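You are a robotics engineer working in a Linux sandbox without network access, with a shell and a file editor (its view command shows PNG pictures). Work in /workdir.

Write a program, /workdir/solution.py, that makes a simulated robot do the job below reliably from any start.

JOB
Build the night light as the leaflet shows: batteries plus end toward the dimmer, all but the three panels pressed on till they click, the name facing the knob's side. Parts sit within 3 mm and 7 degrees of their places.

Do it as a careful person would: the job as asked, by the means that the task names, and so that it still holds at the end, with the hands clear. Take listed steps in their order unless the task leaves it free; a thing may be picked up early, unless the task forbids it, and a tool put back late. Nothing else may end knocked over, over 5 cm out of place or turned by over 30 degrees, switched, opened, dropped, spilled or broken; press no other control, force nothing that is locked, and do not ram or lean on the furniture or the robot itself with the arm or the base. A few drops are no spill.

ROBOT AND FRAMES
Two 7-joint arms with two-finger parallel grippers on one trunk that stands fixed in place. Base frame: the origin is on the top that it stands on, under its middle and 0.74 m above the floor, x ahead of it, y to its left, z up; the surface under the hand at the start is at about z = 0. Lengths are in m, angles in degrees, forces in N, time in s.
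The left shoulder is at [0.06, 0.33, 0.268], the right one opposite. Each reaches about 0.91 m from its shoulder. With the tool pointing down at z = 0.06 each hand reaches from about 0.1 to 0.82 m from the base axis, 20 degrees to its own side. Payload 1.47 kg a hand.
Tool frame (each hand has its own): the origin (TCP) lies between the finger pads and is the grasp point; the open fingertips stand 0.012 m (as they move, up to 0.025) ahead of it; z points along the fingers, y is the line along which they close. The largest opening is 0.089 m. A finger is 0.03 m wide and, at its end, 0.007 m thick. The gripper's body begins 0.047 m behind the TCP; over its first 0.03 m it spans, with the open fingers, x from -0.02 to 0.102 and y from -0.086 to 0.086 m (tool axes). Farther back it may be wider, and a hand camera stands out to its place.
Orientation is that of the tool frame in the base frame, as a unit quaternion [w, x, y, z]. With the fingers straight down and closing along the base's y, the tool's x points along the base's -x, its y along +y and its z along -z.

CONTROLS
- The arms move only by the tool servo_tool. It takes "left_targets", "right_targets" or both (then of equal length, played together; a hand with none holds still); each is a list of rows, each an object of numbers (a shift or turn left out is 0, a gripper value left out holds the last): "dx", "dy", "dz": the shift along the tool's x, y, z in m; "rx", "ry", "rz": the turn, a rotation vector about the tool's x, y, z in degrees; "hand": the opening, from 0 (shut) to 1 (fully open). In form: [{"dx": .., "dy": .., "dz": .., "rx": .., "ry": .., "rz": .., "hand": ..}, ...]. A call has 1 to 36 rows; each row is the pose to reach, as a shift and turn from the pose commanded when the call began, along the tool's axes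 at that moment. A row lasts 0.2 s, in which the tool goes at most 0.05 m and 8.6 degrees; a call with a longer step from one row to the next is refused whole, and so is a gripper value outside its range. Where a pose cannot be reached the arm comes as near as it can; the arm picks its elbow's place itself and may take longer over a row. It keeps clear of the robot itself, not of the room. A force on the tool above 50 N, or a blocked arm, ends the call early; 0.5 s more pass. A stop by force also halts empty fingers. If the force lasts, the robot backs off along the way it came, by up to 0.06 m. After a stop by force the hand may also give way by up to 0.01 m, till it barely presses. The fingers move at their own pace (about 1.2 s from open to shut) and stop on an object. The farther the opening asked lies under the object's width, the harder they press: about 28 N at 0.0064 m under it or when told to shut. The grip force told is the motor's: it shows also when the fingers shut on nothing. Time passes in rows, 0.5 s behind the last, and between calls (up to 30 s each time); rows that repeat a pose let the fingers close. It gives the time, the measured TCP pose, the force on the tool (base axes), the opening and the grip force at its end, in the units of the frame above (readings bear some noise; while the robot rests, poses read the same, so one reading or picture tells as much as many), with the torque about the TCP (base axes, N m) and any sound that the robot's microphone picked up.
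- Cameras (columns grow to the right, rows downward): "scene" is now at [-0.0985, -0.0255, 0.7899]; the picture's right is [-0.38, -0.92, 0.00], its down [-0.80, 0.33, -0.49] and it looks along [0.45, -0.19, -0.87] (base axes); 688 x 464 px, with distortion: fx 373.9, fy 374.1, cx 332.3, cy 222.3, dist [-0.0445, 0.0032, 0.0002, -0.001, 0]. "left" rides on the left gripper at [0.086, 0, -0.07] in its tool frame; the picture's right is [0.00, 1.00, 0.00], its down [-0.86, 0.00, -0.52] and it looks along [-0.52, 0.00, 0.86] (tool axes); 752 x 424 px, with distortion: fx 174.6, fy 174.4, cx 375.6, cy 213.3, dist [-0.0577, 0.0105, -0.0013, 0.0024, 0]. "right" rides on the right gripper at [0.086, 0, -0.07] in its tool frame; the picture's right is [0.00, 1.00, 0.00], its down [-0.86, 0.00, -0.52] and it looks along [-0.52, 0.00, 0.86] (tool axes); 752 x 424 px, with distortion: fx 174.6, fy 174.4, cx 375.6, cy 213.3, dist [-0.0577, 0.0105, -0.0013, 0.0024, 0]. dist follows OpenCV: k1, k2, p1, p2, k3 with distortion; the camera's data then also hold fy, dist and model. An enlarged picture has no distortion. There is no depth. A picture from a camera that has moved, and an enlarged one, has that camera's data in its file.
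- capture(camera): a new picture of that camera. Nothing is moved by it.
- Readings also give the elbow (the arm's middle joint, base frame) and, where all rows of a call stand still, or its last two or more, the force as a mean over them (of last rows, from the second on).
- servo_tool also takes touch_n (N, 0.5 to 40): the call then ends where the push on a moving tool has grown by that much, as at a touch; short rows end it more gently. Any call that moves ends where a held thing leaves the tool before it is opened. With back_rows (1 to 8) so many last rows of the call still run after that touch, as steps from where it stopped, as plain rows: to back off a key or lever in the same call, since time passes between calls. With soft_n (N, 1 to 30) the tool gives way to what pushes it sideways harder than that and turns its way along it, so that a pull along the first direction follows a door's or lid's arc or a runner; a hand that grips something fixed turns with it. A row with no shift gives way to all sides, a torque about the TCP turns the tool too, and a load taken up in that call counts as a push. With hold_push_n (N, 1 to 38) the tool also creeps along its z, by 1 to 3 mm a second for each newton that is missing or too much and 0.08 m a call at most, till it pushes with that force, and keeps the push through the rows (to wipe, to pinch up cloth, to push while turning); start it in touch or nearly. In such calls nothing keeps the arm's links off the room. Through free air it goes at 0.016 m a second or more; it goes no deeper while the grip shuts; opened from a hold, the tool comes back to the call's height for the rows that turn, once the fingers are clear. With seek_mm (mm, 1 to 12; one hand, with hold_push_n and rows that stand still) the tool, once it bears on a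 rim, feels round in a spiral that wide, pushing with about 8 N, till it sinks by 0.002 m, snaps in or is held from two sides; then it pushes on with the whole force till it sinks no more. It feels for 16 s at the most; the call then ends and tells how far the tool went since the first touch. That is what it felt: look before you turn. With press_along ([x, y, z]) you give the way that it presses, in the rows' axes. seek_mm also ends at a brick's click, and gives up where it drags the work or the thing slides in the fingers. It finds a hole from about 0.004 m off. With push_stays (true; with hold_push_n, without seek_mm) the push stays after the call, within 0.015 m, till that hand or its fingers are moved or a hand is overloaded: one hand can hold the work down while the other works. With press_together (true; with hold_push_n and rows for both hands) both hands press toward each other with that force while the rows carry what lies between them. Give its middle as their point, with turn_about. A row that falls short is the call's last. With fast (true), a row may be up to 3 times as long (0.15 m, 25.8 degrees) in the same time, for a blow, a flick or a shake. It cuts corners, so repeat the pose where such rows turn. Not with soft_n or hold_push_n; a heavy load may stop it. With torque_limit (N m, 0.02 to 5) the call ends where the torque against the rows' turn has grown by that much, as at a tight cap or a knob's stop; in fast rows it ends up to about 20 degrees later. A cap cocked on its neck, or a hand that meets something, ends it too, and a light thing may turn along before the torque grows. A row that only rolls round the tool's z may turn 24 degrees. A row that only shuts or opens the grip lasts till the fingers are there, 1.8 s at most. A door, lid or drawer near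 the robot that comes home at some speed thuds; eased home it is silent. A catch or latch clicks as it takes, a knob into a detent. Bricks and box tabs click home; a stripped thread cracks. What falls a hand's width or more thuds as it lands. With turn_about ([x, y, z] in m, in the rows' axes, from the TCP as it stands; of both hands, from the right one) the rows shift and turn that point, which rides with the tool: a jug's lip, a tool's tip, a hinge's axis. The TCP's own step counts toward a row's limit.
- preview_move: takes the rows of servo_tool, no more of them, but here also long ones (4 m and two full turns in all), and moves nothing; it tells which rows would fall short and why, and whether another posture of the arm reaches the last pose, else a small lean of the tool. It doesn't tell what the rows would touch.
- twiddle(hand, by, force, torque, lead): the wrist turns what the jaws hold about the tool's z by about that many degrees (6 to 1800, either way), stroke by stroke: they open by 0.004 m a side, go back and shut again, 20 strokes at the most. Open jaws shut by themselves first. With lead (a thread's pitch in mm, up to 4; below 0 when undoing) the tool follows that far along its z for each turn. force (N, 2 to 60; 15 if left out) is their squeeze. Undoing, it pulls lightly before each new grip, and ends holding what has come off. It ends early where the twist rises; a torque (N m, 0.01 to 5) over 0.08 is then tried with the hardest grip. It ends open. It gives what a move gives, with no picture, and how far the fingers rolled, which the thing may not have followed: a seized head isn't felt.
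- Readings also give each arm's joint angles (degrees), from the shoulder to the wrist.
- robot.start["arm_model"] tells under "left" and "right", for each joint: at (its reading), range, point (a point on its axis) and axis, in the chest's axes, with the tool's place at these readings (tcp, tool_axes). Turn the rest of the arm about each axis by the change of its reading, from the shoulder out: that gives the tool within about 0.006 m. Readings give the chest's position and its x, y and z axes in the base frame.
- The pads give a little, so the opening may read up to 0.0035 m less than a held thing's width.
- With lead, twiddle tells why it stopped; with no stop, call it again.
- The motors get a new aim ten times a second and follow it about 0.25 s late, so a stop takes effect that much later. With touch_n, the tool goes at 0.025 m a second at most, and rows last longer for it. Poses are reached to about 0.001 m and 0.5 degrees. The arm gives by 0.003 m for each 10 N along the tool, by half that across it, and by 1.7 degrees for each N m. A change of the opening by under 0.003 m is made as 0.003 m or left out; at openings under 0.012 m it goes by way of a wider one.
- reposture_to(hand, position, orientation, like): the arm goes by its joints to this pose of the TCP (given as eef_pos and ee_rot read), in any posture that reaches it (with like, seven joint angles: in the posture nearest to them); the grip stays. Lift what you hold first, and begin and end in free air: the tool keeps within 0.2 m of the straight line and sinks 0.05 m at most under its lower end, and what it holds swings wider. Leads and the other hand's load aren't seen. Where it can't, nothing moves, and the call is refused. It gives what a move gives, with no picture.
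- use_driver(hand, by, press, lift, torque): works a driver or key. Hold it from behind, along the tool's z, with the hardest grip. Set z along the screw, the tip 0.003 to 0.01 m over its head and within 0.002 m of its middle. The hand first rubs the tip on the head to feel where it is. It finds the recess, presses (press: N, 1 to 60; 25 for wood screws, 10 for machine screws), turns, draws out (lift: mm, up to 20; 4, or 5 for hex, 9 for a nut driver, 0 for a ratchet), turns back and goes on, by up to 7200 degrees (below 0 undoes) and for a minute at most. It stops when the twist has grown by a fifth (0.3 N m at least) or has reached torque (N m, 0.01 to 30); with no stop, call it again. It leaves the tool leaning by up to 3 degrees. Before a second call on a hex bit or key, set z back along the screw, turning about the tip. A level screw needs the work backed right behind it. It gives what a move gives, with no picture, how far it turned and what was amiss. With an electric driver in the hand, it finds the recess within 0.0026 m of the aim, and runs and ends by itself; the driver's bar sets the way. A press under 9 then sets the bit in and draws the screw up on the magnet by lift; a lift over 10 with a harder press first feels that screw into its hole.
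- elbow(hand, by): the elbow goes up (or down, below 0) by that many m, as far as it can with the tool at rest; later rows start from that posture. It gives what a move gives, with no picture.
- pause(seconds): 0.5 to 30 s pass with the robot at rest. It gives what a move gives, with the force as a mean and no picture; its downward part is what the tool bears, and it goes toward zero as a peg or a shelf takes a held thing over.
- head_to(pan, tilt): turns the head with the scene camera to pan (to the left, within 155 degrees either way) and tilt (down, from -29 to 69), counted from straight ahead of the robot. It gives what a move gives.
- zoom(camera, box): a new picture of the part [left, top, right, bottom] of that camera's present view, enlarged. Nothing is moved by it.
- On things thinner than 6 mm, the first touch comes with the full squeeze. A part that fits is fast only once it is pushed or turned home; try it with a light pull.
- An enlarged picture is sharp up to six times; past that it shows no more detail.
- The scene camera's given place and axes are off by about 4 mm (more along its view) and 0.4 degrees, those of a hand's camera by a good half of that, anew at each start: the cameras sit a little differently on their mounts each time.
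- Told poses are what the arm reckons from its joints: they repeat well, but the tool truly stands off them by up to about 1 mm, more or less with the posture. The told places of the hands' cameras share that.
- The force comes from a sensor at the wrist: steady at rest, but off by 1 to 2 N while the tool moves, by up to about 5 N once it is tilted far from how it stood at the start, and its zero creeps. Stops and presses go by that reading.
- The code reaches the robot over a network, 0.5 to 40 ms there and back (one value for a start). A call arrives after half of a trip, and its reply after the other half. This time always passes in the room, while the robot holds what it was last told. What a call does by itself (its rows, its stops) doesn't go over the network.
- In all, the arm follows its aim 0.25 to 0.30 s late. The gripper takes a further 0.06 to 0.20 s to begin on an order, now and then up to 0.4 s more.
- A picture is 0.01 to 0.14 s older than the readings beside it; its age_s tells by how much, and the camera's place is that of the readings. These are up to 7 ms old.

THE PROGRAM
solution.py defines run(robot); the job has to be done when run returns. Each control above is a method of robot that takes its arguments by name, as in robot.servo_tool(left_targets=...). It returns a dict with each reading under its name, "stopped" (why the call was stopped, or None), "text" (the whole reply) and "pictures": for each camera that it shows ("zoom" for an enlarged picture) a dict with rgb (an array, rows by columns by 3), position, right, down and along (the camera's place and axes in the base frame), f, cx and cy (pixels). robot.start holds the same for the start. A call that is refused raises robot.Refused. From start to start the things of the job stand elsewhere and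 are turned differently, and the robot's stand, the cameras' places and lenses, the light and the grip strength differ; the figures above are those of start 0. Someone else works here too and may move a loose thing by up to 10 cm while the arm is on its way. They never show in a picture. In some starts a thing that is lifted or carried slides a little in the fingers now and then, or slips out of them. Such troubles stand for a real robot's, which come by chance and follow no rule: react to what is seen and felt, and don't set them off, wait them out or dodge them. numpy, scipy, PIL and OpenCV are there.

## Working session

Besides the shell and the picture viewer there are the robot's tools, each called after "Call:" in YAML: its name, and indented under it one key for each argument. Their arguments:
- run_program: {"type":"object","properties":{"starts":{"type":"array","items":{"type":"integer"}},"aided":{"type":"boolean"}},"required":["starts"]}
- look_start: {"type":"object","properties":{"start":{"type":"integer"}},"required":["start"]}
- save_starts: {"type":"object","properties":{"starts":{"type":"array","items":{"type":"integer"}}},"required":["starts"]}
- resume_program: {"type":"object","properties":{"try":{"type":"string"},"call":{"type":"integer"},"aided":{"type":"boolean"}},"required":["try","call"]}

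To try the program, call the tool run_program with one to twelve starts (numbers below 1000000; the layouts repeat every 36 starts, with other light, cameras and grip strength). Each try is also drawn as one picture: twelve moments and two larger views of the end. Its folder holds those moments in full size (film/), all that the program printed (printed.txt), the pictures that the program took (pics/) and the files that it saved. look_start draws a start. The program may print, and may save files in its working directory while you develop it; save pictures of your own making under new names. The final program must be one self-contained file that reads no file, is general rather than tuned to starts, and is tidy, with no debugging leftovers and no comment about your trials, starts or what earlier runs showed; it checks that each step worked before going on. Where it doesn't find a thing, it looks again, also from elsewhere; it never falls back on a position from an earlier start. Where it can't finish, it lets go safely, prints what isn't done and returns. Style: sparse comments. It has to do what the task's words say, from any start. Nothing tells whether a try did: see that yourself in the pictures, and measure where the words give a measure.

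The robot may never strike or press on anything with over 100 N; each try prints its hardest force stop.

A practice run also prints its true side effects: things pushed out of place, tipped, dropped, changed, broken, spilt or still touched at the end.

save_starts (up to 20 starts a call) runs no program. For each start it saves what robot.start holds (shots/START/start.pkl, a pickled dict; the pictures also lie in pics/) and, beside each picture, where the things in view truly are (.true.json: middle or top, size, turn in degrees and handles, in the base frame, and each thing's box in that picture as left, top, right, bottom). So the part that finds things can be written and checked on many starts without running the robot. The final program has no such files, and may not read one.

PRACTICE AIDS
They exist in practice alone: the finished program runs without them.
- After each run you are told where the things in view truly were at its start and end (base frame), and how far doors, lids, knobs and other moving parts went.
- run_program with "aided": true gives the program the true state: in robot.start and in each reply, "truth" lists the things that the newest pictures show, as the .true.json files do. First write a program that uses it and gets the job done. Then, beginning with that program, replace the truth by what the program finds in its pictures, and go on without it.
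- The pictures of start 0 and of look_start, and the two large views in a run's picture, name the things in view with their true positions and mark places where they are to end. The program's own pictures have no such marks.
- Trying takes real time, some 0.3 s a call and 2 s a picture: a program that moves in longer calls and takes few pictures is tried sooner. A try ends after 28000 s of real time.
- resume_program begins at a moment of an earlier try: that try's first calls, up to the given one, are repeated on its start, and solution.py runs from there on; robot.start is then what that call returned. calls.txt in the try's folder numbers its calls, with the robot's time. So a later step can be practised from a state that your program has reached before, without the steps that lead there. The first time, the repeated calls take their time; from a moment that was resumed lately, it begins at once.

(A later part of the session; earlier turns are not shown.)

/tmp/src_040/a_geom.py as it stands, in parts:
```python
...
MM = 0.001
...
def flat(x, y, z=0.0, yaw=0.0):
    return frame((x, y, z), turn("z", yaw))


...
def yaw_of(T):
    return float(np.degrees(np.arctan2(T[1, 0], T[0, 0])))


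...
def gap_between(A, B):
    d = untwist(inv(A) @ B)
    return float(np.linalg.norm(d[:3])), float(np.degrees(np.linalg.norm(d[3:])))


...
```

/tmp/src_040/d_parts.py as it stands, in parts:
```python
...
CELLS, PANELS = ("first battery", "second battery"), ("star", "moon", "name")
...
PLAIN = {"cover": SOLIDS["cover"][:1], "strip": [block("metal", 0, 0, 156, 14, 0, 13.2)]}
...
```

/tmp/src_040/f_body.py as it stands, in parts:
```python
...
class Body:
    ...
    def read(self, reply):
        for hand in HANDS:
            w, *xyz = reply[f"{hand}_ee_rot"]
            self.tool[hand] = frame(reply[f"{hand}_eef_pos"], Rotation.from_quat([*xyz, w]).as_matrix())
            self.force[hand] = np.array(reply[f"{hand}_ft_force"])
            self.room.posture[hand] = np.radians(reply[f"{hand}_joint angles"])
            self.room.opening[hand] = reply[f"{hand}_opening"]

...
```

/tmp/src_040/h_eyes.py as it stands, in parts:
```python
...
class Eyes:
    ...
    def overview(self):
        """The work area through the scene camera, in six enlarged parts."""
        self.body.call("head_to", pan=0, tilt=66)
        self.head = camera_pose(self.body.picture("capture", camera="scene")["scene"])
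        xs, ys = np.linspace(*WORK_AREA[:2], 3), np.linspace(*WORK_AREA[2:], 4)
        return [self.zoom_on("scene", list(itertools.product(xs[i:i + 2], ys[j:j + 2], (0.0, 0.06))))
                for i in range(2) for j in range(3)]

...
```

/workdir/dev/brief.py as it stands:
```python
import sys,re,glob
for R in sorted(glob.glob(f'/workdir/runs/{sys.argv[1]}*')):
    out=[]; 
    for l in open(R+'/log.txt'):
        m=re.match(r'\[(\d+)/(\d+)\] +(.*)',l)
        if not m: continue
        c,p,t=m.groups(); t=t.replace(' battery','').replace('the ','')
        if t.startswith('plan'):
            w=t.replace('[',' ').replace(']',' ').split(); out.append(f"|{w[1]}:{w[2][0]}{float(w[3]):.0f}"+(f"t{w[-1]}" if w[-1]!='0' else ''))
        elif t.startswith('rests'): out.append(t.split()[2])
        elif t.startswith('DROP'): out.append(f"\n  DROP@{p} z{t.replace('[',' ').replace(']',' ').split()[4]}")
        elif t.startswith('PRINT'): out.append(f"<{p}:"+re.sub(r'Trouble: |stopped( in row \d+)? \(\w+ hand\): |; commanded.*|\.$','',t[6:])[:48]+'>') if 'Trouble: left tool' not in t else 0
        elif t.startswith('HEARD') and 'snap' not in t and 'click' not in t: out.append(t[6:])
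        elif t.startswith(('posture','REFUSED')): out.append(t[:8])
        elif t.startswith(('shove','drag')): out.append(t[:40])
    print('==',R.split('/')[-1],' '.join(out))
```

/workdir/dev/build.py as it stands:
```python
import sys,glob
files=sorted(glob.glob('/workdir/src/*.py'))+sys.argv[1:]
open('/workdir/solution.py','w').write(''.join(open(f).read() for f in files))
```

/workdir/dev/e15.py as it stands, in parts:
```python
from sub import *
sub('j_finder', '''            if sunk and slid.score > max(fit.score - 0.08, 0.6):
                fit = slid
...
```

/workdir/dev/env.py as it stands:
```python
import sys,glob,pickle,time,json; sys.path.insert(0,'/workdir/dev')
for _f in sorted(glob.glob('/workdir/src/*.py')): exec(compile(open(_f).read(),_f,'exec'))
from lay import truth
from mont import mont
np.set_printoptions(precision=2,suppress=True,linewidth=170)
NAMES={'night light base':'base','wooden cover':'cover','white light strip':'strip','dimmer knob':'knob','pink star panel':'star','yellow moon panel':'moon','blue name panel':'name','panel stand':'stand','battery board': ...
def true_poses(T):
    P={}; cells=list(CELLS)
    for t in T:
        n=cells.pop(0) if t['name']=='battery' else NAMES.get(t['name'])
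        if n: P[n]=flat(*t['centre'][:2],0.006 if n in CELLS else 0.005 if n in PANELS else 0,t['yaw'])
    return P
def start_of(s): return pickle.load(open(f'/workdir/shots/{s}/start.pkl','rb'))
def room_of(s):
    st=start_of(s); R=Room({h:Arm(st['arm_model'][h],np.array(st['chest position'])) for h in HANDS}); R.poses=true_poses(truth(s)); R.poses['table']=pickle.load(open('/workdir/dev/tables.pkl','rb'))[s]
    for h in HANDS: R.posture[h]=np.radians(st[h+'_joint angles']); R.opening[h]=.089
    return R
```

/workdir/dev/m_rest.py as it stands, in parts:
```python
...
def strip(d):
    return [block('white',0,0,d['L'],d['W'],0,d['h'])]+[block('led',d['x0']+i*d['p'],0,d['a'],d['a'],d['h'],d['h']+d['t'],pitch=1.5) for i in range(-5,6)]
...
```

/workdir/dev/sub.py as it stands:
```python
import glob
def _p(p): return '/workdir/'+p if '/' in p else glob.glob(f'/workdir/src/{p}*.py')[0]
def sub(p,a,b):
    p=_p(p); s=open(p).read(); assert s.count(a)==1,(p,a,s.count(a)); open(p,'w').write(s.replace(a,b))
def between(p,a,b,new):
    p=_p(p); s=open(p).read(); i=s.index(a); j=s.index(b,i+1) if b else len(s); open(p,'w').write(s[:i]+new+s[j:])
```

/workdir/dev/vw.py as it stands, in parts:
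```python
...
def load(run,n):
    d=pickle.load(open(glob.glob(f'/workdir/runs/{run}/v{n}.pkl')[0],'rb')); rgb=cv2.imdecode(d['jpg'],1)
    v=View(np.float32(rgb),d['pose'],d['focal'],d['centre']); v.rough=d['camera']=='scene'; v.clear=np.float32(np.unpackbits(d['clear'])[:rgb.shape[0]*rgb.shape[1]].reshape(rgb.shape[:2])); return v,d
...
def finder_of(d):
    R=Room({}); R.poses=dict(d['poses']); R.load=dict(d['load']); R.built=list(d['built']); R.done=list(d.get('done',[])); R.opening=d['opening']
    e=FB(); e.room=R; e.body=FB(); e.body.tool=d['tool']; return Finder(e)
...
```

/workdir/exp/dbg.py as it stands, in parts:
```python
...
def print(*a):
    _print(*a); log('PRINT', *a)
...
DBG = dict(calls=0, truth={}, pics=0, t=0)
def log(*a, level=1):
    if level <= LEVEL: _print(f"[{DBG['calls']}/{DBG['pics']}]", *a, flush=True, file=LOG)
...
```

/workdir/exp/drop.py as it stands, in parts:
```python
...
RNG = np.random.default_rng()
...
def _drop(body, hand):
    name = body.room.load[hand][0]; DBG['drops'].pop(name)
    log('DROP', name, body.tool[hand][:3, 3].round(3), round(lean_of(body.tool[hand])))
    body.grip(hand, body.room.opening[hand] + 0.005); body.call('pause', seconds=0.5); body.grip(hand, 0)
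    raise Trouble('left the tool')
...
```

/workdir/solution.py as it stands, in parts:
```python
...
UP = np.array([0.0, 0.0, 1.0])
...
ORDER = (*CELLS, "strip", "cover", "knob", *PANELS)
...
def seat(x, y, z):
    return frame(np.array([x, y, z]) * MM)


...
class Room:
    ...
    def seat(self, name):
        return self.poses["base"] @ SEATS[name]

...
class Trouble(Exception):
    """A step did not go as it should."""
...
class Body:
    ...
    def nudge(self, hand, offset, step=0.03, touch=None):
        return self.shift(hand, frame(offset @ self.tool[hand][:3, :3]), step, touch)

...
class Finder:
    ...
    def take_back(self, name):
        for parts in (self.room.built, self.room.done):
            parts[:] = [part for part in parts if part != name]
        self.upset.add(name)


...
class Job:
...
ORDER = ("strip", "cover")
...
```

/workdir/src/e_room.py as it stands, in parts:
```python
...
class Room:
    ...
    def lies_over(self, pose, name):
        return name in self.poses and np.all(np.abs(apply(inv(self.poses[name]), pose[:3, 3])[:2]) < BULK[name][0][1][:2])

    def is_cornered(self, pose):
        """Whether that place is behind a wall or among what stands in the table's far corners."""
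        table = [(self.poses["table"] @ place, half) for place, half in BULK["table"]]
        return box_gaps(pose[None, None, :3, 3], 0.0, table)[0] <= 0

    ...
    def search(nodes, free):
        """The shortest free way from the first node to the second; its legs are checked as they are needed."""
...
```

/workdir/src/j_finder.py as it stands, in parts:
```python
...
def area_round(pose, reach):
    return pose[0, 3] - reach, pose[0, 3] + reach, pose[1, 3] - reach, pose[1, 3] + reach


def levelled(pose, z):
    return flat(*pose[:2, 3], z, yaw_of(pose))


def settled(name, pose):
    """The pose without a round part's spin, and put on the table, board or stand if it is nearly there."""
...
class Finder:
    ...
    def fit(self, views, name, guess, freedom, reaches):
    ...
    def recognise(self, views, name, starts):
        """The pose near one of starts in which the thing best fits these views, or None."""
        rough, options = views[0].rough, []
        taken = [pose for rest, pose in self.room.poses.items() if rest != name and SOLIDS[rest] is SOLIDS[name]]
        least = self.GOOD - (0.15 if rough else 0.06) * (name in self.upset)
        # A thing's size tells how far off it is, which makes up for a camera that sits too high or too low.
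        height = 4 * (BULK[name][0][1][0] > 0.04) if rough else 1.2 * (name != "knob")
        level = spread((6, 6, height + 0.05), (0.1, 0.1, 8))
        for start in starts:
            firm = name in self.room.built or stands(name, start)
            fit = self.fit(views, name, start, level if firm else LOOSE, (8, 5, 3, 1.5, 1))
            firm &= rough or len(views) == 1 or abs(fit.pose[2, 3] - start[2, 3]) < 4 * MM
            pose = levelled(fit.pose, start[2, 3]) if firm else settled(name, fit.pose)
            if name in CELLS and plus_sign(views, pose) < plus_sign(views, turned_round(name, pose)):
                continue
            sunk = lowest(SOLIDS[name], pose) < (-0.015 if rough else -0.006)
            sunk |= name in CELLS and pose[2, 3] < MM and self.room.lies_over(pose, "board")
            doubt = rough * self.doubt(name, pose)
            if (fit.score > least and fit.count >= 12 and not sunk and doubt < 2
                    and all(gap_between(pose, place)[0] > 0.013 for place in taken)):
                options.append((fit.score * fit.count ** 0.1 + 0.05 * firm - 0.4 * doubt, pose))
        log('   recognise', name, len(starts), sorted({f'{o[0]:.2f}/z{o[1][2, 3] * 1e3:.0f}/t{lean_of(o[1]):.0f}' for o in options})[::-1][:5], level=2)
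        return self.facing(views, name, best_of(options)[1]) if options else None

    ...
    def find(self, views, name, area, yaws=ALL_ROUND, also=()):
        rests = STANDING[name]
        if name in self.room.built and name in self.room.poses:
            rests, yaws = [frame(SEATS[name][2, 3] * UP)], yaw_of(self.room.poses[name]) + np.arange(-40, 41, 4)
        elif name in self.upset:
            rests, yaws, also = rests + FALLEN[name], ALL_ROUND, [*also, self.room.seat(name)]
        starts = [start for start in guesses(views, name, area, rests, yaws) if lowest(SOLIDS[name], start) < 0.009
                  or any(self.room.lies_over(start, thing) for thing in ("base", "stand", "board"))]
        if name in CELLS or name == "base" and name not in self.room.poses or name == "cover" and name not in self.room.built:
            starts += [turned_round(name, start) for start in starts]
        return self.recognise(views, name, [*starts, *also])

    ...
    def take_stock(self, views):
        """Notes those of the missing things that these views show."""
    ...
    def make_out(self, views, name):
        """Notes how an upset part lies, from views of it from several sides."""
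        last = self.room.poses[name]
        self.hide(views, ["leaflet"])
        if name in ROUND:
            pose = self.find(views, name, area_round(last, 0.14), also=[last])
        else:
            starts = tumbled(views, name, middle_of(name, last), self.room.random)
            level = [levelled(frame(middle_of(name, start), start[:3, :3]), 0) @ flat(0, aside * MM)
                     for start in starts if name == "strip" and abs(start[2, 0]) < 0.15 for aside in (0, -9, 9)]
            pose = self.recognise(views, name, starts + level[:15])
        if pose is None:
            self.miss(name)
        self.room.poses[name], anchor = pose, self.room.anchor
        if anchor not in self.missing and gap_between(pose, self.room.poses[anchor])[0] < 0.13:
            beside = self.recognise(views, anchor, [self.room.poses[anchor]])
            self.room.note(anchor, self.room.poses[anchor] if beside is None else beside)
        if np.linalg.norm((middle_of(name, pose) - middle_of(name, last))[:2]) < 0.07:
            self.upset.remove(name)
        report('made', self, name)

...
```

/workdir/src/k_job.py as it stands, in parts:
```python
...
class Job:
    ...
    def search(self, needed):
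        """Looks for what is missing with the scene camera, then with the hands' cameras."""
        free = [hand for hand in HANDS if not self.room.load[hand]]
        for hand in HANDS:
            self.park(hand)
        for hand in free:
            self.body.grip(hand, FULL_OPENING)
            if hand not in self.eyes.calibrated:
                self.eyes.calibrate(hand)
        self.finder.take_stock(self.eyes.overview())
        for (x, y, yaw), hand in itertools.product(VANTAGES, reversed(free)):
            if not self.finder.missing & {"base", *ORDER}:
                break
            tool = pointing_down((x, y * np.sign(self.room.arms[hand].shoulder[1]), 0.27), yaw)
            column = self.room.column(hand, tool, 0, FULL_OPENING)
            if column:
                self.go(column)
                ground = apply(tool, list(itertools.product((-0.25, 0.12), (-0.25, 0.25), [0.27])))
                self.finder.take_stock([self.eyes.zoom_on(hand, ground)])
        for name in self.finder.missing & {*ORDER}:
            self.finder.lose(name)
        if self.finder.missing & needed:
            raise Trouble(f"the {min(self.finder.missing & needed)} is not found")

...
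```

```bash
cd /workdir && for s in 300 22 24 5 19; do echo "== $s"; grep -E "SWING|swung|load (cover|strip) \[|close base|rests|forced" runs/041_start$s/log.txt | head -40 | sed -E 's/^\[[0-9]+\/([0-9]+)\] +/\1 /; s/ +/ /g; s/load (cover|strip) \[[^]]*\] [-0-9.]+/L/; s/close base \[[^]]*\] [-0-9.]+/B/; s/rests at ([-0-9.]+).*/r\1/; s/PRINT //' | tr '\n' ';' | cut -c1-1300; echo; done; grep -B6 -A22 "star is not in" runs/041_start5/log.txt | grep -v " down " | cut -c1-170
```

```text
== 300
13 SWING strip 13 False;14 swung 0.29/38 0.73/96 [ 5.35 0.01 -0.13 0.02 -11.52 -0.2 ];14 L err [-40.5 0.5 -8.6] -0.6 tilt 11;16 swung 0.66/129 0.42/86 [-6.06 0.21 6.37 -0.05 9.9 -0.33];16 L err [-41.1 0.1 -0.8] -0.1 tilt 0;16 B err [-1. -0.2] -0.3 tilt 0;16 r5.8;16 r5.9;16 r5.5;16 r5.5;16 r4.9;16 r4.8;16 r4.1;16 r-0.6;24 L err [ 0.5 -0.2 -0.6] -0.2 tilt 7;26 L err [ 1.2 -0.5 -0.1] -0.3 tilt 0;26 B err [-1.4 0.1] -0.4 tilt 0;26 r0.4;28 r-0.3;30 SWING cover 12 False;31 swung 0.16/23 0.94/66 [ 3.12 0.24 6.11 -0.15 -12.07 -0.2 ];31 L err [ 0.8 0.5 -1.5] -0.3 tilt 12;33 swung 0.80/65 0.88/67 [ 0.32 -0.16 0.22 -0.04 0.05 0.24];33 L err [ 1. 0.4 -1. ] -0.2 tilt 0;33 B err [ 0.1 -0.7] -0.3 tilt 0;33 r5.5;33 r6.2;33 r4.0;33 r-0.0;33 Trouble: forced askew.;

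== 22
16 SWING strip 14 True;18 swung 0.35/67 1.00/169 [ 5.71 -0.08 1.22 0.02 -14.45 0.01];18 L err [ 0.1 -0.5 -0.3] 179.9 tilt 14;18 B err [ 0. -0.1] -0.1 tilt 0;18 r0.9;20 r-0.1;22 SWING cover 13 True;24 swung 0.13/20 0.87/62 [-4.34 -0.05 7.61 0.02 13. -0.04];24 L err [-0.1 -0.8 -1. ] 0.7 tilt 13;24 B err [0.6 0.2] -0.0 tilt 0;24 r0.4;24 Trouble: forced askew.;

== 24
11 SWING strip 10 False;12 swung 0.47/62 1.00/132 [ 4.58 0.21 0.31 -0.05 -10. 0.09];12 L err [-0.4 -0. -0.2] -0.3 tilt 10;14 L err [0.2 0.5 0.1] 0.2 tilt 0;14 B err [-0.2 0.5] 0.4 tilt 0;14 r1.1;16 r0.1;18 SWING cover 9 False;19 swung 0.23/24 0.97/96 [-3.01 -0.01 4.19 0.03 8.7 0.08];19 L err [-1.2 -0.4 -1.1] 0.0 tilt 9;21 L err [-1.7 0.4 -1.3] -0.2 tilt 6;21 B err [-1. 0.8] -0.2 tilt 0;21 r-0.1;21 Trouble: forced askew.;

== 5
11 SWING strip 10 True;13 swung 0.46/93 0.96/177 [ 4.73 -0.05 -0.52 0.01 -9.28 -0.03];13 L err [-0.7 -0.1 -0. ] -0.1 tilt 9;13 B err [-0.4 0. ] -0.1 tilt 0;13 r1.0;15 r-0.1;17 SWING cover 11 True;19 swung 0.83/38 0.98/44 [ 5.07 0.03 -0.98 0.04 -11.02 -0.21];19 L err [-4.2 -0.1 -3.8] -0.3 tilt 11;19 B err [ 0.1 -0.8] -0.2 tilt 0;19 r12.1;19 r-1.9;19 Trouble: forced askew.;25 swung 0.83/45 0.85/46 [-0.38 -0.05 0.29 -0.02 -0.24 0.22];25 L err [ 0.4 -0.4 -1.4] -0.4 tilt 0;27 L err [ 1.1 -0.3 -1.1] 0.1 tilt 1;27 B err [ 0. -0.7] -0.0 tilt 0;27 r0.2;28 r0.0;33 r0.3;33 r0.1;40 r0.2;40 r0.2;48 r0.3;48 r-0.3;56 r14.4;

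== 19
13 SWING strip 12 False;14 swung 0.31/41 0.98/129 [-5.43 0.57 -9.89 -0.08 12.2 0.19];14 L err [ 0.9 0.2 -0.3] -0.2 tilt 12;16 L err [-0.1 -0.1 -0.1] -0.0 tilt 0;16 B err [0. 0.7] 0.3 tilt 0;16 r0.8;18 r0.2;20 SWING cover -9 True;22 L err [ 0.2 0.1 -0.7] 0.4 tilt 0;22 B err [0.5 1. ] 0.3 tilt 0;22 r7.9;22 r8.0;22 r7.8;22 r8.1;22 r8.0;22 r8.2;22 r8.0;22 r8.0;22 r8.0;22 r7.9;22 r7.9;23 swung 0.75/47 0.80/47 [ 0.09 0.13 -8.22 -0.07 -0.37 0.04];23 L err [ 0.3 0.6 -1.6] 0.3 tilt 0;25 swung 0.74/75 0.89/75 [-0.19 -0.17 0.36 0.01 0.43 -0.04];25 L err [ 0.1 -0.5 -1. ] -0.2 tilt 1;25 B err [-0.2 0.7] 0.7 tilt 0;25 r-0.1;25 Trouble: forced askew.;

[422/48]    rests at -0.3 7.4
[429/49]    recognise cover 3 ['1.44/z8/t0', '1.43/z8/t0']
[429/49]   spot cover [344.8  14.9   8. ] 144.8 err [-0.7 -0.3  0. ] -0.2 tilt 0
[430/50]    confirm star 0.91 75 3.1 5.0
[430/50] PRINT Trouble: the star is not in its seat.
[434/51]    recognise cover 3 ['1.66/z8/t0']
[434/51]   spot cover [344.7  14.9   8. ] 144.9 err [-0.7 -0.3  0. ] -0.1 tilt 0
[435/52]    confirm moon 0.87 60 1.7 0.3
[436/53]    confirm name 1.0 86 1.3 4.2
[451/56]    recognise star 16 ['1.63/z32/t4']
[451/56]    recognise cover 1 ['1.73/z8/t0']
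[451/56]   made star [284.2  40.   31.9] 144.8 err [-0.3  0.3 -0.2] -0.2 tilt 4
[451/56] plan star shove 0 [-0.03 -0.04  0.  ] 0
[461/56]    rests at 14.4 2.1
[475/59]    recognise star 16 ['1.64/z31/t1']
[475/59]    recognise cover 1 ['1.78/z8/t0']
[475/59]   made star [284.4  41.6  31.2] -35.3 err [ 0.2  0.4 -0.8] 179.7 tilt 0
[479/59] PRINT The night light is built.
```

```bash
cd /workdir && awk '/plan strip/{f=1} /SWING strip/{exit} f' runs/041_start300/log.txt | cut -c1-170; echo; echo "measure strip scores:"; cat runs/03[0-9]_*/log.txt | grep -o -E "measure strip [0-9.]+" | awk '{printf "%.2f\n", int($3*20)/20}' | sort | uniq -c | tr '\n' ';'; echo; echo "measure cover scores:"; cat runs/03[0-9]_*/log.txt | grep -o -E "measure cover [0-9.]+" | awk '{printf "%.2f\n", int($3*20)/20}' | sort | uniq -c | tr '\n' ';'; echo; grep -h -E "(near|spot) (strip|cover).*err" runs/03[0-9]_*/log.txt | python3 -c "
import sys,re
for l in sys.stdin:
    e=[float(x) for x in re.search(r'err \[([^]]*)\]',l)[1].split()]
    if max(map(abs,e))>3.5: print(l.strip()[:120])
"
```

```text
[16/9] plan strip left 15.3 [ 0.    0.   32.76] 0
[21/10]    recognise strip 3 ['1.68/z0/t0', '1.36/z0/t0']
[21/10]   spot strip [430.6 153.4   0. ] 71.9 err [ 0.3  0.6 -0.2] -0.1 tilt 0
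[25/11]    measure strip 0.5 132 [ 0.03 -0.   -0.19 -0.   -0.07 -0.  ]
[25/11] PRINT Trouble: the strip is not seen well from near.
[27/11] plan strip left 15.5 [ 0.    0.   32.76] 0
[30/12]    recognise strip 3 ['1.20/z0/t0']
[30/12]   spot strip [415.9 165.8   0. ] 72.4 err [-41.1  -0.3  -0.2] -0.6 tilt 0
[34/13]    measure strip 0.73 192 [ 0.79  0.28 -1.48 -0.01 -0.61 -0.08]
[34/13]    measure strip 0.73 192 [-0.03 -0.   -1.43 -0.01 -0.59  0.  ]
[34/13]   near strip [415.8 166.6   0. ] 72.3 err [-40.3  -0.1  -0.2] -0.7 tilt 0
[39/13]    grip 0.014

measure strip scores:
      2 0.50;      1 0.70;      1 0.75;      7 0.85;      3 0.90;      5 0.95;    152 1.00;
measure cover scores:
      5 0.45;      5 0.50;      2 0.75;     14 0.80;     27 0.85;     51 0.90;    337 0.95;    217 1.00;
[221/32]   near strip [ 282.5 -169.9   78. ] -108.2 err [-3.6 -0.8  0. ] 11.8 tilt 90
[167/28]   spot strip [  72.9 -160.8    0. ] 128.3 err [13.8 -0.6 -0.2] 0.3 tilt 0
```

```bash
cd /workdir && cat > dev/e16.py <<'E'
from sub import *
sub('j_finder', '''            pose = levelled(fit.pose, start[2, 3]) if firm else settled(name, fit.pose)
''', '''            if name in self.room.built and not firm:
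                continue
            pose = levelled(fit.pose, start[2, 3]) if firm else settled(name, fit.pose)
''')
sub('j_finder', '''        if anchor not in self.missing and gap_between(pose, self.room.poses[anchor])[0] < 0.13:
''', '''        if anchor not in self.missing and not self.room.is_covered() and gap_between(pose, self.room.poses[anchor])[0] < 0.13:
''')
sub('j_finder', '''        if name in CELLS or name == "base" and name not in self.room.poses''', '''        if name in PLAIN and name not in self.room.built:
            # A long part also fits fairly well some way along its length, the strip by a whole number of lights.
            starts += [start @ flat(14 * n * MM, 0) for start in starts[:1] for n in range(-5, 6) if n]
        if name in CELLS or name == "base" and name not in self.room.poses''')
sub('e_room', '''    def is_cornered(self, pose):
''', '''    def is_covered(self):
        """Whether the cover lies loose on the base and hides it."""
        return self.anchor == "base" and "cover" in self.poses and self.lies_over(self.poses["cover"], "base")

    def is_cornered(self, pose):
''')
sub('k_job', '''        self.finder.take_stock(self.eyes.overview())
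''', '''        if self.room.is_covered():
            self.finder.missing.discard("base")
        self.finder.take_stock(self.eyes.overview())
''')
E
cd dev && PYTHONPATH=.:$PYTHONPATH python3 e16.py && cat ../exp/drop.py && cat > t_alias.py <<'E'
from vw import *
v,d=load('041_start300',12); F=finder_of(d); last=d['poses']['strip']
t=time.time(); P=F.find([v],'strip',area_round(last,.025),yaw_of(last)+np.arange(-8,9,4),[last]); print(P[:3,3]*1e3,[t['centre'] for t in d['truth'] if 'strip' in t['name']],time.time()-t)
E
OMP_NUM_THREADS=1 PYTHONPATH=.:$PYTHONPATH python3 t_alias.py; ls
```

```text
# debug: lets parts fall once
RNG = np.random.default_rng()
def arm_drops(names, lift=0.55):
    DBG['drops'] = {n: 'lift' if RNG.random() < lift else 'travel' for n in names}
def _drop(body, hand):
    name = body.room.load[hand][0]; DBG['drops'].pop(name)
    log('DROP', name, body.tool[hand][:3, 3].round(3), round(lean_of(body.tool[hand])))
    body.grip(hand, body.room.opening[hand] + 0.005); body.call('pause', seconds=0.5); body.grip(hand, 0)
    raise Trouble('left the tool')
_rise = Job.rise
def rise(self, hand):
    load = self.room.load[hand]
    if load and DBG.get('drops', {}).get(load[0]) == 'lift':
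        self.body.nudge(hand, RNG.uniform(0.01, 0.11) * UP); _drop(self.body, hand)
    _rise(self, hand)
Job.rise = rise
_travel = Body.travel
def travel(self, hand, goal):
    load = self.room.load[hand]
    if load and DBG.get('drops', {}).get(load[0]) == 'travel':
        way = self.room.way(hand, goal)
        if way:
            nodes = [self.room.posture[hand], *way]; u = RNG.uniform(0.1, len(way)); i = int(u)
            for q in [*nodes[1:i + 1], nodes[i] + (u - i) * (nodes[i + 1] - nodes[i])]:
                for p in np.linspace(self.room.posture[hand], q, int(np.abs(q - self.room.posture[hand])[:6].max()) + 2)[1:]:
                    tool = self.room.arms[hand].tool_at(p)[0]; x, y, z, w = Rotation.from_matrix(tool[:3, :3]).as_quat().tolist()
                    self.call("reposture_to", hand=hand, position=tool[:3, 3].tolist(), orientation=[w, x, y, z], like=np.degrees(p).tolist())
            _drop(self, hand)
    _travel(self, hand, goal)
Body.travel = travel
_print = lambda *a, _p=_print, **k: _p(*a, **k) if k or not str(a[0]).startswith('Trouble') else None
   recognise strip 13 ['1.66/z0/t0', '1.64/z0/t0', '1.62/z0/t0', '1.51/z0/t0', '1.36/z0/t0']
[428.57 205.77   0.  ] [[0.428, 0.205, 0.007]] 0.5915100574493408
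brief.py
brief.sh
build.py
cal.py
cal2.py
cal3.py
cal4.py
cal5.py
cam.pkl
cam27.pkl
cases.py
drops.py
e15.py
e16.py
env.py
fallen.pkl
fallen024.pkl
fallen027.pkl
fd.pkl
feas.py
feas2.py
final.py
last.sh
lay.py
lib0.py
loads.pkl
m_base.py
m_rest.py
meas.py
mock.py
mock2.py
mont.py
ortho.py
ov.py
plotlay.py
show.py
sub.py
t1.py
t10.py
t11.py
t12.py
t13.py
t14.py
t15.py
t16.py
t2.py
t3.py
t4.py
t5.py
t6.py
t7.py
t8.py
t9.py
t_300.py
t_300b.py
t_300c.py
t_300d.py
t_300e.py
t_alias.py
t_cover.py
t_coverstat.py
t_face.py
t_gl2.py
t_glimpse.py
t_high.py
t_ik.py
t_k.py
t_k2.py
t_k3.py
t_k4.py
t_k5.py
t_k6.py
t_load.py
t_load2.py
t_load3.py
t_m23.py
t_map.py
t_n.py
t_paths.py
t_s.py
t_side.py
t_side2.py
t_side3.py
t_swing.py
t_tumble.py
t_way.py
t_white.py
tables.pkl
vw.py
```

```bash
cd /workdir && cat > dev/t_slips.py <<'E'
import re,glob,numpy as np
for R in sorted(glob.glob('/workdir/runs/03[0-9]_*')+glob.glob('/workdir/runs/041_*')):
    try: L=open(R+'/log.txt').read().split('\n')
    except: continue
    base=None; name=None; out=[]; stage=''
    for l in L:
        t=re.sub(r'^\[\d+/\d+\] +','',l)
        m=re.match(r'(stock|spot|close) base \[([^]]*)\]',t)
        if m: base=np.array(m[2].split(),float)[:2]/1e3
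        if t.startswith('plan'): name=t.split()[1][:4]; stage='lift'
        if t.startswith('load') and stage=='lift': stage='carry'
        if t.startswith(('spot base','spot cover')) and stage=='carry': stage='DOWN'
        if t.startswith('close'): stage='INSERT'
        m=re.search(r'STOPPED (\w+).*held thing.*array\(\[([^]]*)\]',t)
        if m:
            p=np.array(m[2].replace(',',' ').split(),float); out.append(f"{name}:{stage}:d{np.linalg.norm(p[:2]-base)*100:.0f}z{p[2]*100:.0f}")
    if out: print(R.split('/')[-1][:3],R.split('start')[-1],' '.join(out))
E
python3 dev/t_slips.py
```

```text
030 26 cove:lift:d25z16 star:lift:d23z21 star:INSERT:d16z58 star:INSERT:d8z10 star:carry:d21z26 star:carry:d22z13
030 3 name:carry:d24z26 name:INSERT:d21z59
030 6 name:lift:d41z23
031 105 cove:lift:d25z16 cove:lift:d26z18
032 19 stri:lift:d37z17 cove:lift:d21z7
033 116 star:lift:d17z20 star:carry:d16z7
033 119 firs:carry:d6z16
034 116 stri:carry:d2z16
034 119 stri:lift:d22z17 knob:lift:d12z16
034 120 knob:carry:d6z38
034 3 stri:lift:d20z17
037 203 stri:lift:d44z5
037 204 stri:carry:d4z16 stri:lift:d10z18 stri:lift:d34z35
037 206 moon:lift:d29z21
037 207 stri:lift:d36z5
037 26 firs:DOWN:d6z16
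038 12 firs:INSERT:d6z6 seco:carry:d38z28 stri:carry:d33z23
038 200 firs:DOWN:d6z8 seco:carry:d7z18
038 24 moon:lift:d32z21
038 32 moon:carry:d35z24 moon:lift:d34z16 name:carry:d39z27 name:carry:d62z50 name:INSERT:d4z12 name:lift:d1z24
039 204 cove:carry:d30z24 knob:carry:d21z16
041 19 cove:lift:d0z18
```

```bash
cd /workdir && cat > exp/mode_seat.py <<'E'
# forced accidents over the seat
FATE = {n: RNG.choice(['down', 'askew', ''], p={'cover': [.5, .5, 0], 'strip': [.45, .25, .3], 'knob': [.45, .35, .2]}.get(n, [.2, .15, .65] if n in CELLS else [.15, 0, .85])) for n in ORDER}
DBG['drops'] = {}
log('PRINT FATE', {k[:4]: str(v) for k, v in FATE.items() if v})
_look_close, _press = Job.look_close, Job.press
def look_close(self, name):
    if FATE[name] == 'down':
        FATE[name] = ''; DBG['drops'][name] = 'x'
        if name == 'cover':
            tool = self.body.tool[self.hand]; over = (self.room.seat(name) - tool @ self.room.load[self.hand][1])[:3, 3] * (1, 1, 0)
            self.body.nudge(self.hand, over * RNG.choice([1, 1, RNG.uniform(.3, 1)]))
        self.body.nudge(self.hand, RNG.uniform(0.002, 0.06) * UP); _drop(self.body, self.hand)
    _look_close(self, name)
def press(self, name):
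    if FATE[name] == 'askew':
        FATE[name] = ''; self.finder.take_back(name); raise Trouble(f'forced askew {name}')
    _press(self, name)
Job.look_close, Job.press = look_close, press
E
python3 dev/build.py exp/dbg.py exp/quiet.py exp/drop.py exp/mode_seat.py && python3 -c "import ast;ast.parse(open('solution.py').read())"
```

```text
(no output)
```

Call:
run_program:
  starts: [300,22,24,19,2,15]
  aided: true

```text
start 300: the program ran to its end; ended at 924 s after 708 calls; force stops 0; side effects: none; picture: runs/042_start300/film.png
truly, at the start (base frame, m): night light base middle [0.124, -0.172, 0.026], turned -88.0 degrees; yellow moon panel middle [0.311, -0.351, 0.046], turned -109.0 degrees; blue name panel middle [0.28, -0.441, 0.06], turned -109.0 degrees; pink star panel middle [0.336, -0.281, 0.046], turned -109.0 degrees; battery middle [0.226, 0.019, 0.013], turned -91.0 degrees; battery middle [0.276, 0.018, 0.013], turned -91.0 degrees; white light strip middle [0.431, 0.153, 0.007], turned 72.0 degrees; wooden cover middle [0.303, -0.143, 0.018], turned -169.0 degrees; dimmer knob middle [0.148, 0.145, 0.009], turned 163.0 degrees; panel stand middle [0.305, -0.37, 0.009], turned -109.0 degrees; leaflet middle [0.591, -0.218, 0.133], turned -90.0 degrees; battery board middle [0.25, 0.018, 0.005], turned -91.0 degrees; pillar candle middle [0.6, -0.75, 0.055], turned -83.0 degrees
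truly, at the end (base frame, m): night light base middle [0.122, -0.169, 0.026], turned -89.0 degrees; yellow moon panel middle [0.134, -0.105, 0.073], turned -89.0 degrees; blue name panel middle [0.136, -0.169, 0.087], turned -89.0 degrees; pink star panel middle [0.137, -0.233, 0.073], turned -89.0 degrees; battery middle [0.111, -0.171, 0.024], turned -89.0 degrees; battery middle [0.11, -0.109, 0.024], turned -89.0 degrees; white light strip middle [0.135, -0.169, 0.024], turned -88.0 degrees; wooden cover middle [0.122, -0.169, 0.026], turned -89.0 degrees; dimmer knob middle [0.113, -0.237, 0.053], turned -130.0 degrees
The night light is built.

start 22: the program ran to its end; ended at 984 s after 770 calls; force stops 0; side effects: none; picture: runs/042_start22/film.png
truly, at the start (base frame, m): night light base middle [0.257, -0.136, 0.026], turned 125.0 degrees; yellow moon panel middle [0.411, -0.255, 0.046], turned -95.0 degrees; blue name panel middle [0.403, -0.349, 0.06], turned -95.0 degrees; pink star panel middle [0.417, -0.18, 0.046], turned -95.0 degrees; battery middle [0.197, 0.038, 0.013], turned -60.0 degrees; battery middle [0.24, 0.063, 0.013], turned -60.0 degrees; white light strip middle [0.36, 0.069, 0.007], turned -68.0 degrees; wooden cover middle [0.213, -0.415, 0.018], turned 39.0 degrees; dimmer knob middle [0.258, 0.266, 0.009], turned -65.0 degrees; panel stand middle [0.409, -0.274, 0.009], turned -95.0 degrees; leaflet middle [0.599, -0.142, 0.133], turned -97.0 degrees; battery board middle [0.217, 0.05, 0.005], turned -60.0 degrees
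truly, at the end (base frame, m): night light base middle [0.256, -0.137, 0.026], turned 124.0 degrees; yellow moon panel middle [0.281, -0.196, 0.073], turned 124.0 degrees; blue name panel middle [0.246, -0.144, 0.087], turned 125.0 degrees; pink star panel middle [0.209, -0.091, 0.073], turned 125.0 degrees; battery middle [0.264, -0.129, 0.024], turned 124.0 degrees; battery middle [0.299, -0.18, 0.024], turned 124.0 degrees; white light strip middle [0.246, -0.144, 0.024], turned 124.0 degrees; wooden cover middle [0.256, -0.137, 0.026], turned 124.0 degrees; dimmer knob middle [0.227, -0.074, 0.053], turned 106.0 degrees
The night light is built.

start 24: the program ran to its end; ended at 1159 s after 912 calls; force stops 0; side effects: none; picture: runs/042_start24/film.png
truly, at the start (base frame, m): night light base middle [0.265, -0.146, 0.026], turned 104.0 degrees; yellow moon panel middle [0.438, -0.426, 0.046], turned -108.0 degrees; blue name panel middle [0.409, -0.517, 0.06], turned -108.0 degrees; pink star panel middle [0.461, -0.355, 0.046], turned -108.0 degrees; battery middle [0.25, 0.022, 0.013], turned -95.0 degrees; battery middle [0.3, 0.018, 0.013], turned -95.0 degrees; white light strip middle [0.399, -0.075, 0.007], turned 78.0 degrees; wooden cover middle [0.19, -0.393, 0.018], turned -82.0 degrees; dimmer knob middle [0.372, 0.035, 0.009], turned 131.0 degrees; panel stand middle [0.432, -0.445, 0.009], turned -108.0 degrees; leaflet middle [0.625, -0.275, 0.133], turned -88.0 degrees; battery board middle [0.274, 0.02, 0.005], turned -95.0 degrees; pillar candle middle [0.65, -0.75, 0.055], turned -83.0 degrees
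truly, at the end (base frame, m): night light base middle [0.264, -0.147, 0.026], turned 104.0 degrees; yellow moon panel middle [0.267, -0.212, 0.073], turned 104.0 degrees; blue name panel middle [0.251, -0.149, 0.087], turned 104.0 degrees; pink star panel middle [0.233, -0.088, 0.073], turned 104.0 degrees; battery middle [0.289, -0.202, 0.025], turned 104.0 degrees; white light strip middle [0.251, -0.15, 0.024], turned -76.0 degrees; wooden cover middle [0.264, -0.147, 0.026], turned 104.0 degrees; dimmer knob middle [0.258, -0.078, 0.053], turned 105.0 degrees
The night light is built.

start 19: the program ran to its end; ended at 1050 s after 830 calls; force stops 0; side effects: none; picture: runs/042_start19/film.png
truly, at the start (base frame, m): night light base middle [0.378, 0.093, 0.026], turned -92.0 degrees; yellow moon panel middle [0.351, -0.235, 0.046], turned -104.0 degrees; blue name panel middle [0.328, -0.327, 0.06], turned -104.0 degrees; pink star panel middle [0.37, -0.163, 0.046], turned -104.0 degrees; battery middle [0.118, 0.143, 0.013], turned -93.0 degrees; battery middle [0.168, 0.14, 0.013], turned -93.0 degrees; white light strip middle [0.202, 0.459, 0.007], turned 158.0 degrees; wooden cover middle [0.219, -0.047, 0.018], turned -97.0 degrees; dimmer knob middle [0.244, 0.252, 0.009], turned 164.0 degrees; leaflet middle [0.548, 0.064, 0.133], turned -93.0 degrees; stock carton middle [0.65, 0.59, 0.04], turned -97.0 degrees; panel stand middle [0.346, -0.255, 0.009], turned -104.0 degrees
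truly, at the end (base frame, m): night light base middle [0.378, 0.093, 0.026], turned -92.0 degrees; yellow moon panel middle [0.393, 0.157, 0.073], turned -92.0 degrees; blue name panel middle [0.391, 0.093, 0.087], turned -92.0 degrees; pink star panel middle [0.389, 0.029, 0.073], turned -92.0 degrees; white light strip middle [0.391, 0.093, 0.024], turned 88.0 degrees; wooden cover middle [0.378, 0.093, 0.026], turned -92.0 degrees; dimmer knob middle [0.364, 0.026, 0.053], turned -167.0 degrees
The night light is built.

start 2: the program ran to its end; ended at 1095 s after 843 calls; force stops 0; side effects: none; picture: runs/042_start2/film.png
truly, at the start (base frame, m): night light base middle [0.235, -0.246, 0.026], turned 89.0 degrees; yellow moon panel middle [0.371, -0.359, 0.046], turned -106.0 degrees; blue name panel middle [0.344, -0.45, 0.06], turned -106.0 degrees; pink star panel middle [0.391, -0.287, 0.046], turned -106.0 degrees; battery middle [0.179, -0.001, 0.013], turned -109.0 degrees; battery middle [0.226, -0.017, 0.013], turned -109.0 degrees; white light strip middle [0.121, 0.097, 0.007], turned 2.0 degrees; wooden cover middle [0.377, -0.104, 0.018], turned -50.0 degrees; dimmer knob middle [0.392, 0.114, 0.009], turned -75.0 degrees; panel stand middle [0.365, -0.378, 0.009], turned -106.0 degrees; leaflet middle [0.629, -0.095, 0.133], turned -92.0 degrees; battery board middle [0.202, -0.009, 0.005], turned -109.0 degrees
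truly, at the end (base frame, m): night light base middle [0.236, -0.246, 0.026], turned 89.0 degrees; yellow moon panel middle [0.222, -0.31, 0.073], turned 89.0 degrees; blue name panel middle [0.223, -0.246, 0.087], turned 89.0 degrees; pink star panel middle [0.224, -0.182, 0.073], turned -91.0 degrees; battery middle [0.247, -0.245, 0.024], turned 89.0 degrees; wooden cover middle [0.236, -0.246, 0.026], turned 89.0 degrees; dimmer knob middle [0.248, -0.179, 0.053], turned -88.0 degrees
The night light is built.

start 15: the program ran to its end; ended at 985 s after 790 calls; force stops 0; side effects: none; picture: runs/042_start15/film.png
truly, at the start (base frame, m): night light base middle [0.329, -0.105, 0.026], turned 179.0 degrees; yellow moon panel middle [0.421, -0.421, 0.046], turned -93.0 degrees; blue name panel middle [0.417, -0.515, 0.06], turned -93.0 degrees; pink star panel middle [0.425, -0.346, 0.046], turned -93.0 degrees; battery middle [0.209, 0.031, 0.013], turned -108.0 degrees; battery middle [0.257, 0.015, 0.013], turned -108.0 degrees; white light strip middle [0.214, 0.197, 0.007], turned -74.0 degrees; wooden cover middle [0.206, -0.266, 0.018], turned -49.0 degrees; dimmer knob middle [0.344, 0.143, 0.009], turned 1.0 degrees; leaflet middle [0.6, -0.113, 0.133], turned -96.0 degrees; battery board middle [0.232, 0.023, 0.005], turned -108.0 degrees; panel stand middle [0.42, -0.441, 0.009], turned -93.0 degrees; stock carton middle [0.65, 0.39, 0.04], turned -97.0 degrees
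truly, at the end (base frame, m): night light base middle [0.33, -0.104, 0.026], turned 179.0 degrees; yellow moon panel middle [0.393, -0.118, 0.073], turned 178.0 degrees; blue name panel middle [0.33, -0.117, 0.087], turned 179.0 degrees; pink star panel middle [0.265, -0.116, 0.073], turned 179.0 degrees; battery middle [0.39, -0.094, 0.024], turned 179.0 degrees; white light strip middle [0.33, -0.117, 0.024], turned -1.0 degrees; wooden cover middle [0.33, -0.104, 0.026], turned 179.0 degrees; dimmer knob middle [0.262, -0.092, 0.053], turned -29.0 degrees
The night light is built.
```

```bash
cd /workdir && cp -r src /tmp/src_042; python3 dev/brief.py 042 | tr -d '\n' | sed 's/==/\n==/g; s/<[0-9]*:left tool>//g' | cut -c1-1100
```

```text
== 042_start15 <0:FATE {'stri': 'askew', 'cove': 'askew'}> |first:r19 6.2 0.5 |second:l18 4.6 0.1 |strip:r19 1.2 <32:forced askew strip> <35:no hand can take strip> <35:no hand can take strip> |strip:s0 <42:left hand met something> |strip:l20 0.4 0.1 |cover:l18 -0.5 <57:forced askew cover> |cover:l20 -0.0 -0.1 |knob:l14 0.2 0.6 -0.5 |star:r19 0.4 -0.3 |moon:r20 0.3 -0.3 |name:r19 0.2 -0.2 <106:The night light is built>
== 042_start19 <0:FATE {'seco': 'down', 'stri': 'down', 'cove': 'd> |first:r19 5.7 0.5 |second:r20   DROP@22 z0.11 |second:r20 5.1 0.3 |strip:l10   DROP@36 z0.09 |strip:r6 thud <41:held thing left tool> |strip:r10 1.3 0.4 |cover:r19   DROP@55 z0.15 thud |cover:r20 0.6 0.5 |knob:r14 -3.1 0.6 <69:forced askew knob> |knob:r14 -1.5 0.3 -0.2 |star:r20 0.1 -0.1 |moon:r19 0.6 -0.3 |name:r19 0.5 0.0 <103:The night light is built>
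== 042_start2 <0:FATE {'stri': 'askew', 'cove': 'down', 'knob': '> |first:l19 5.1 1.9 |second:l19 4.6 0.5 |strip:l17 1.3 <28:forced askew strip> |strip:l18 1.5 0.6 |cover:l15   DROP@42 z0.17 thud |cover:l20 0.3 0.4 |knob:l14 <53:knob is not seen well from near> |knob:l14 <55:knob is not where it seemed to be> |knob:l14   DROP@69 z0.14 |knob:l14 -1.0 0.5 -0.2 |star:r17   DROP@83 z0.18 |star:r-18t35 -0.9 1.7 |moon:r10t15 -3.0 -0.0 |name:r16 0.3 -0.1 <113:The night light is built>
== 042_start22 <0:FATE {'cove': 'down', 'knob': 'down'}> |first:r19 5.9 1.1 |second:r19 3.3 1.6 |strip:r20 1.4 0.7 |cover:r10t15   DROP@35 z0.12 |cover:l19 0.3 -0.1 |knob:r14 <46:knob is not seen well from near> |knob:r14 <48:knob is not where it seemed to be> |knob:l14   DROP@62 z0.14 |knob:l14 -1.3 5.9 5.0 -0.7 |star:l19 -0.0 11.5 11.2 11.1 12.2 0.2 |moon:l19 0.1 0.3 |name:r19 6.8 0.0 <99:The night light is built>
== 042_start24 <0:FATE {'stri': 'down', 'cove': 'down', 'knob': 'd> |first:r19 4.3 1.0 |second:r19 5.0 -0.1 |strip:r20   DROP@27 z0.13 |strip:r19 1.4 -0.2 |cover:r10t15   DROP@41 z0.16 |cover:l-19t35 -1.5 |cover:r-9t45 -0.5 |cover:l19 1.0 0.0 |knob:l14   DROP@61 z0.14 |knob:l14 -1.5 0.6 -0.7 |star:r19 thud <74:held thing left tool> |star:r-10t35 thud <80:held thing left tool> |star:r-14t45 0.1 -0.2 |moon:r18 0.1 10.9 11.4 11.3 0.0 |name:r18 0.1 0.1 <107:The night light is built>
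== 042_start300 <0:FATE {'seco': 'down', 'cove': 'down'}> |first:l19 3.5 -0.3 |second:l15   DROP@20 z0.12 |second:l15 3.6 -0.3 |strip:l16 1.1 -0.4 |cover:r2t15   DROP@41 z0.13 |cover:r2t15 0.8 -0.2 |knob:r8t30 0.2 0.3 -1.9 |star:l12t15 -0.0 0.4 |moon:r18 0.0 0.0 |name:r15 5.8 -0.4 <81:The night light is built>
```

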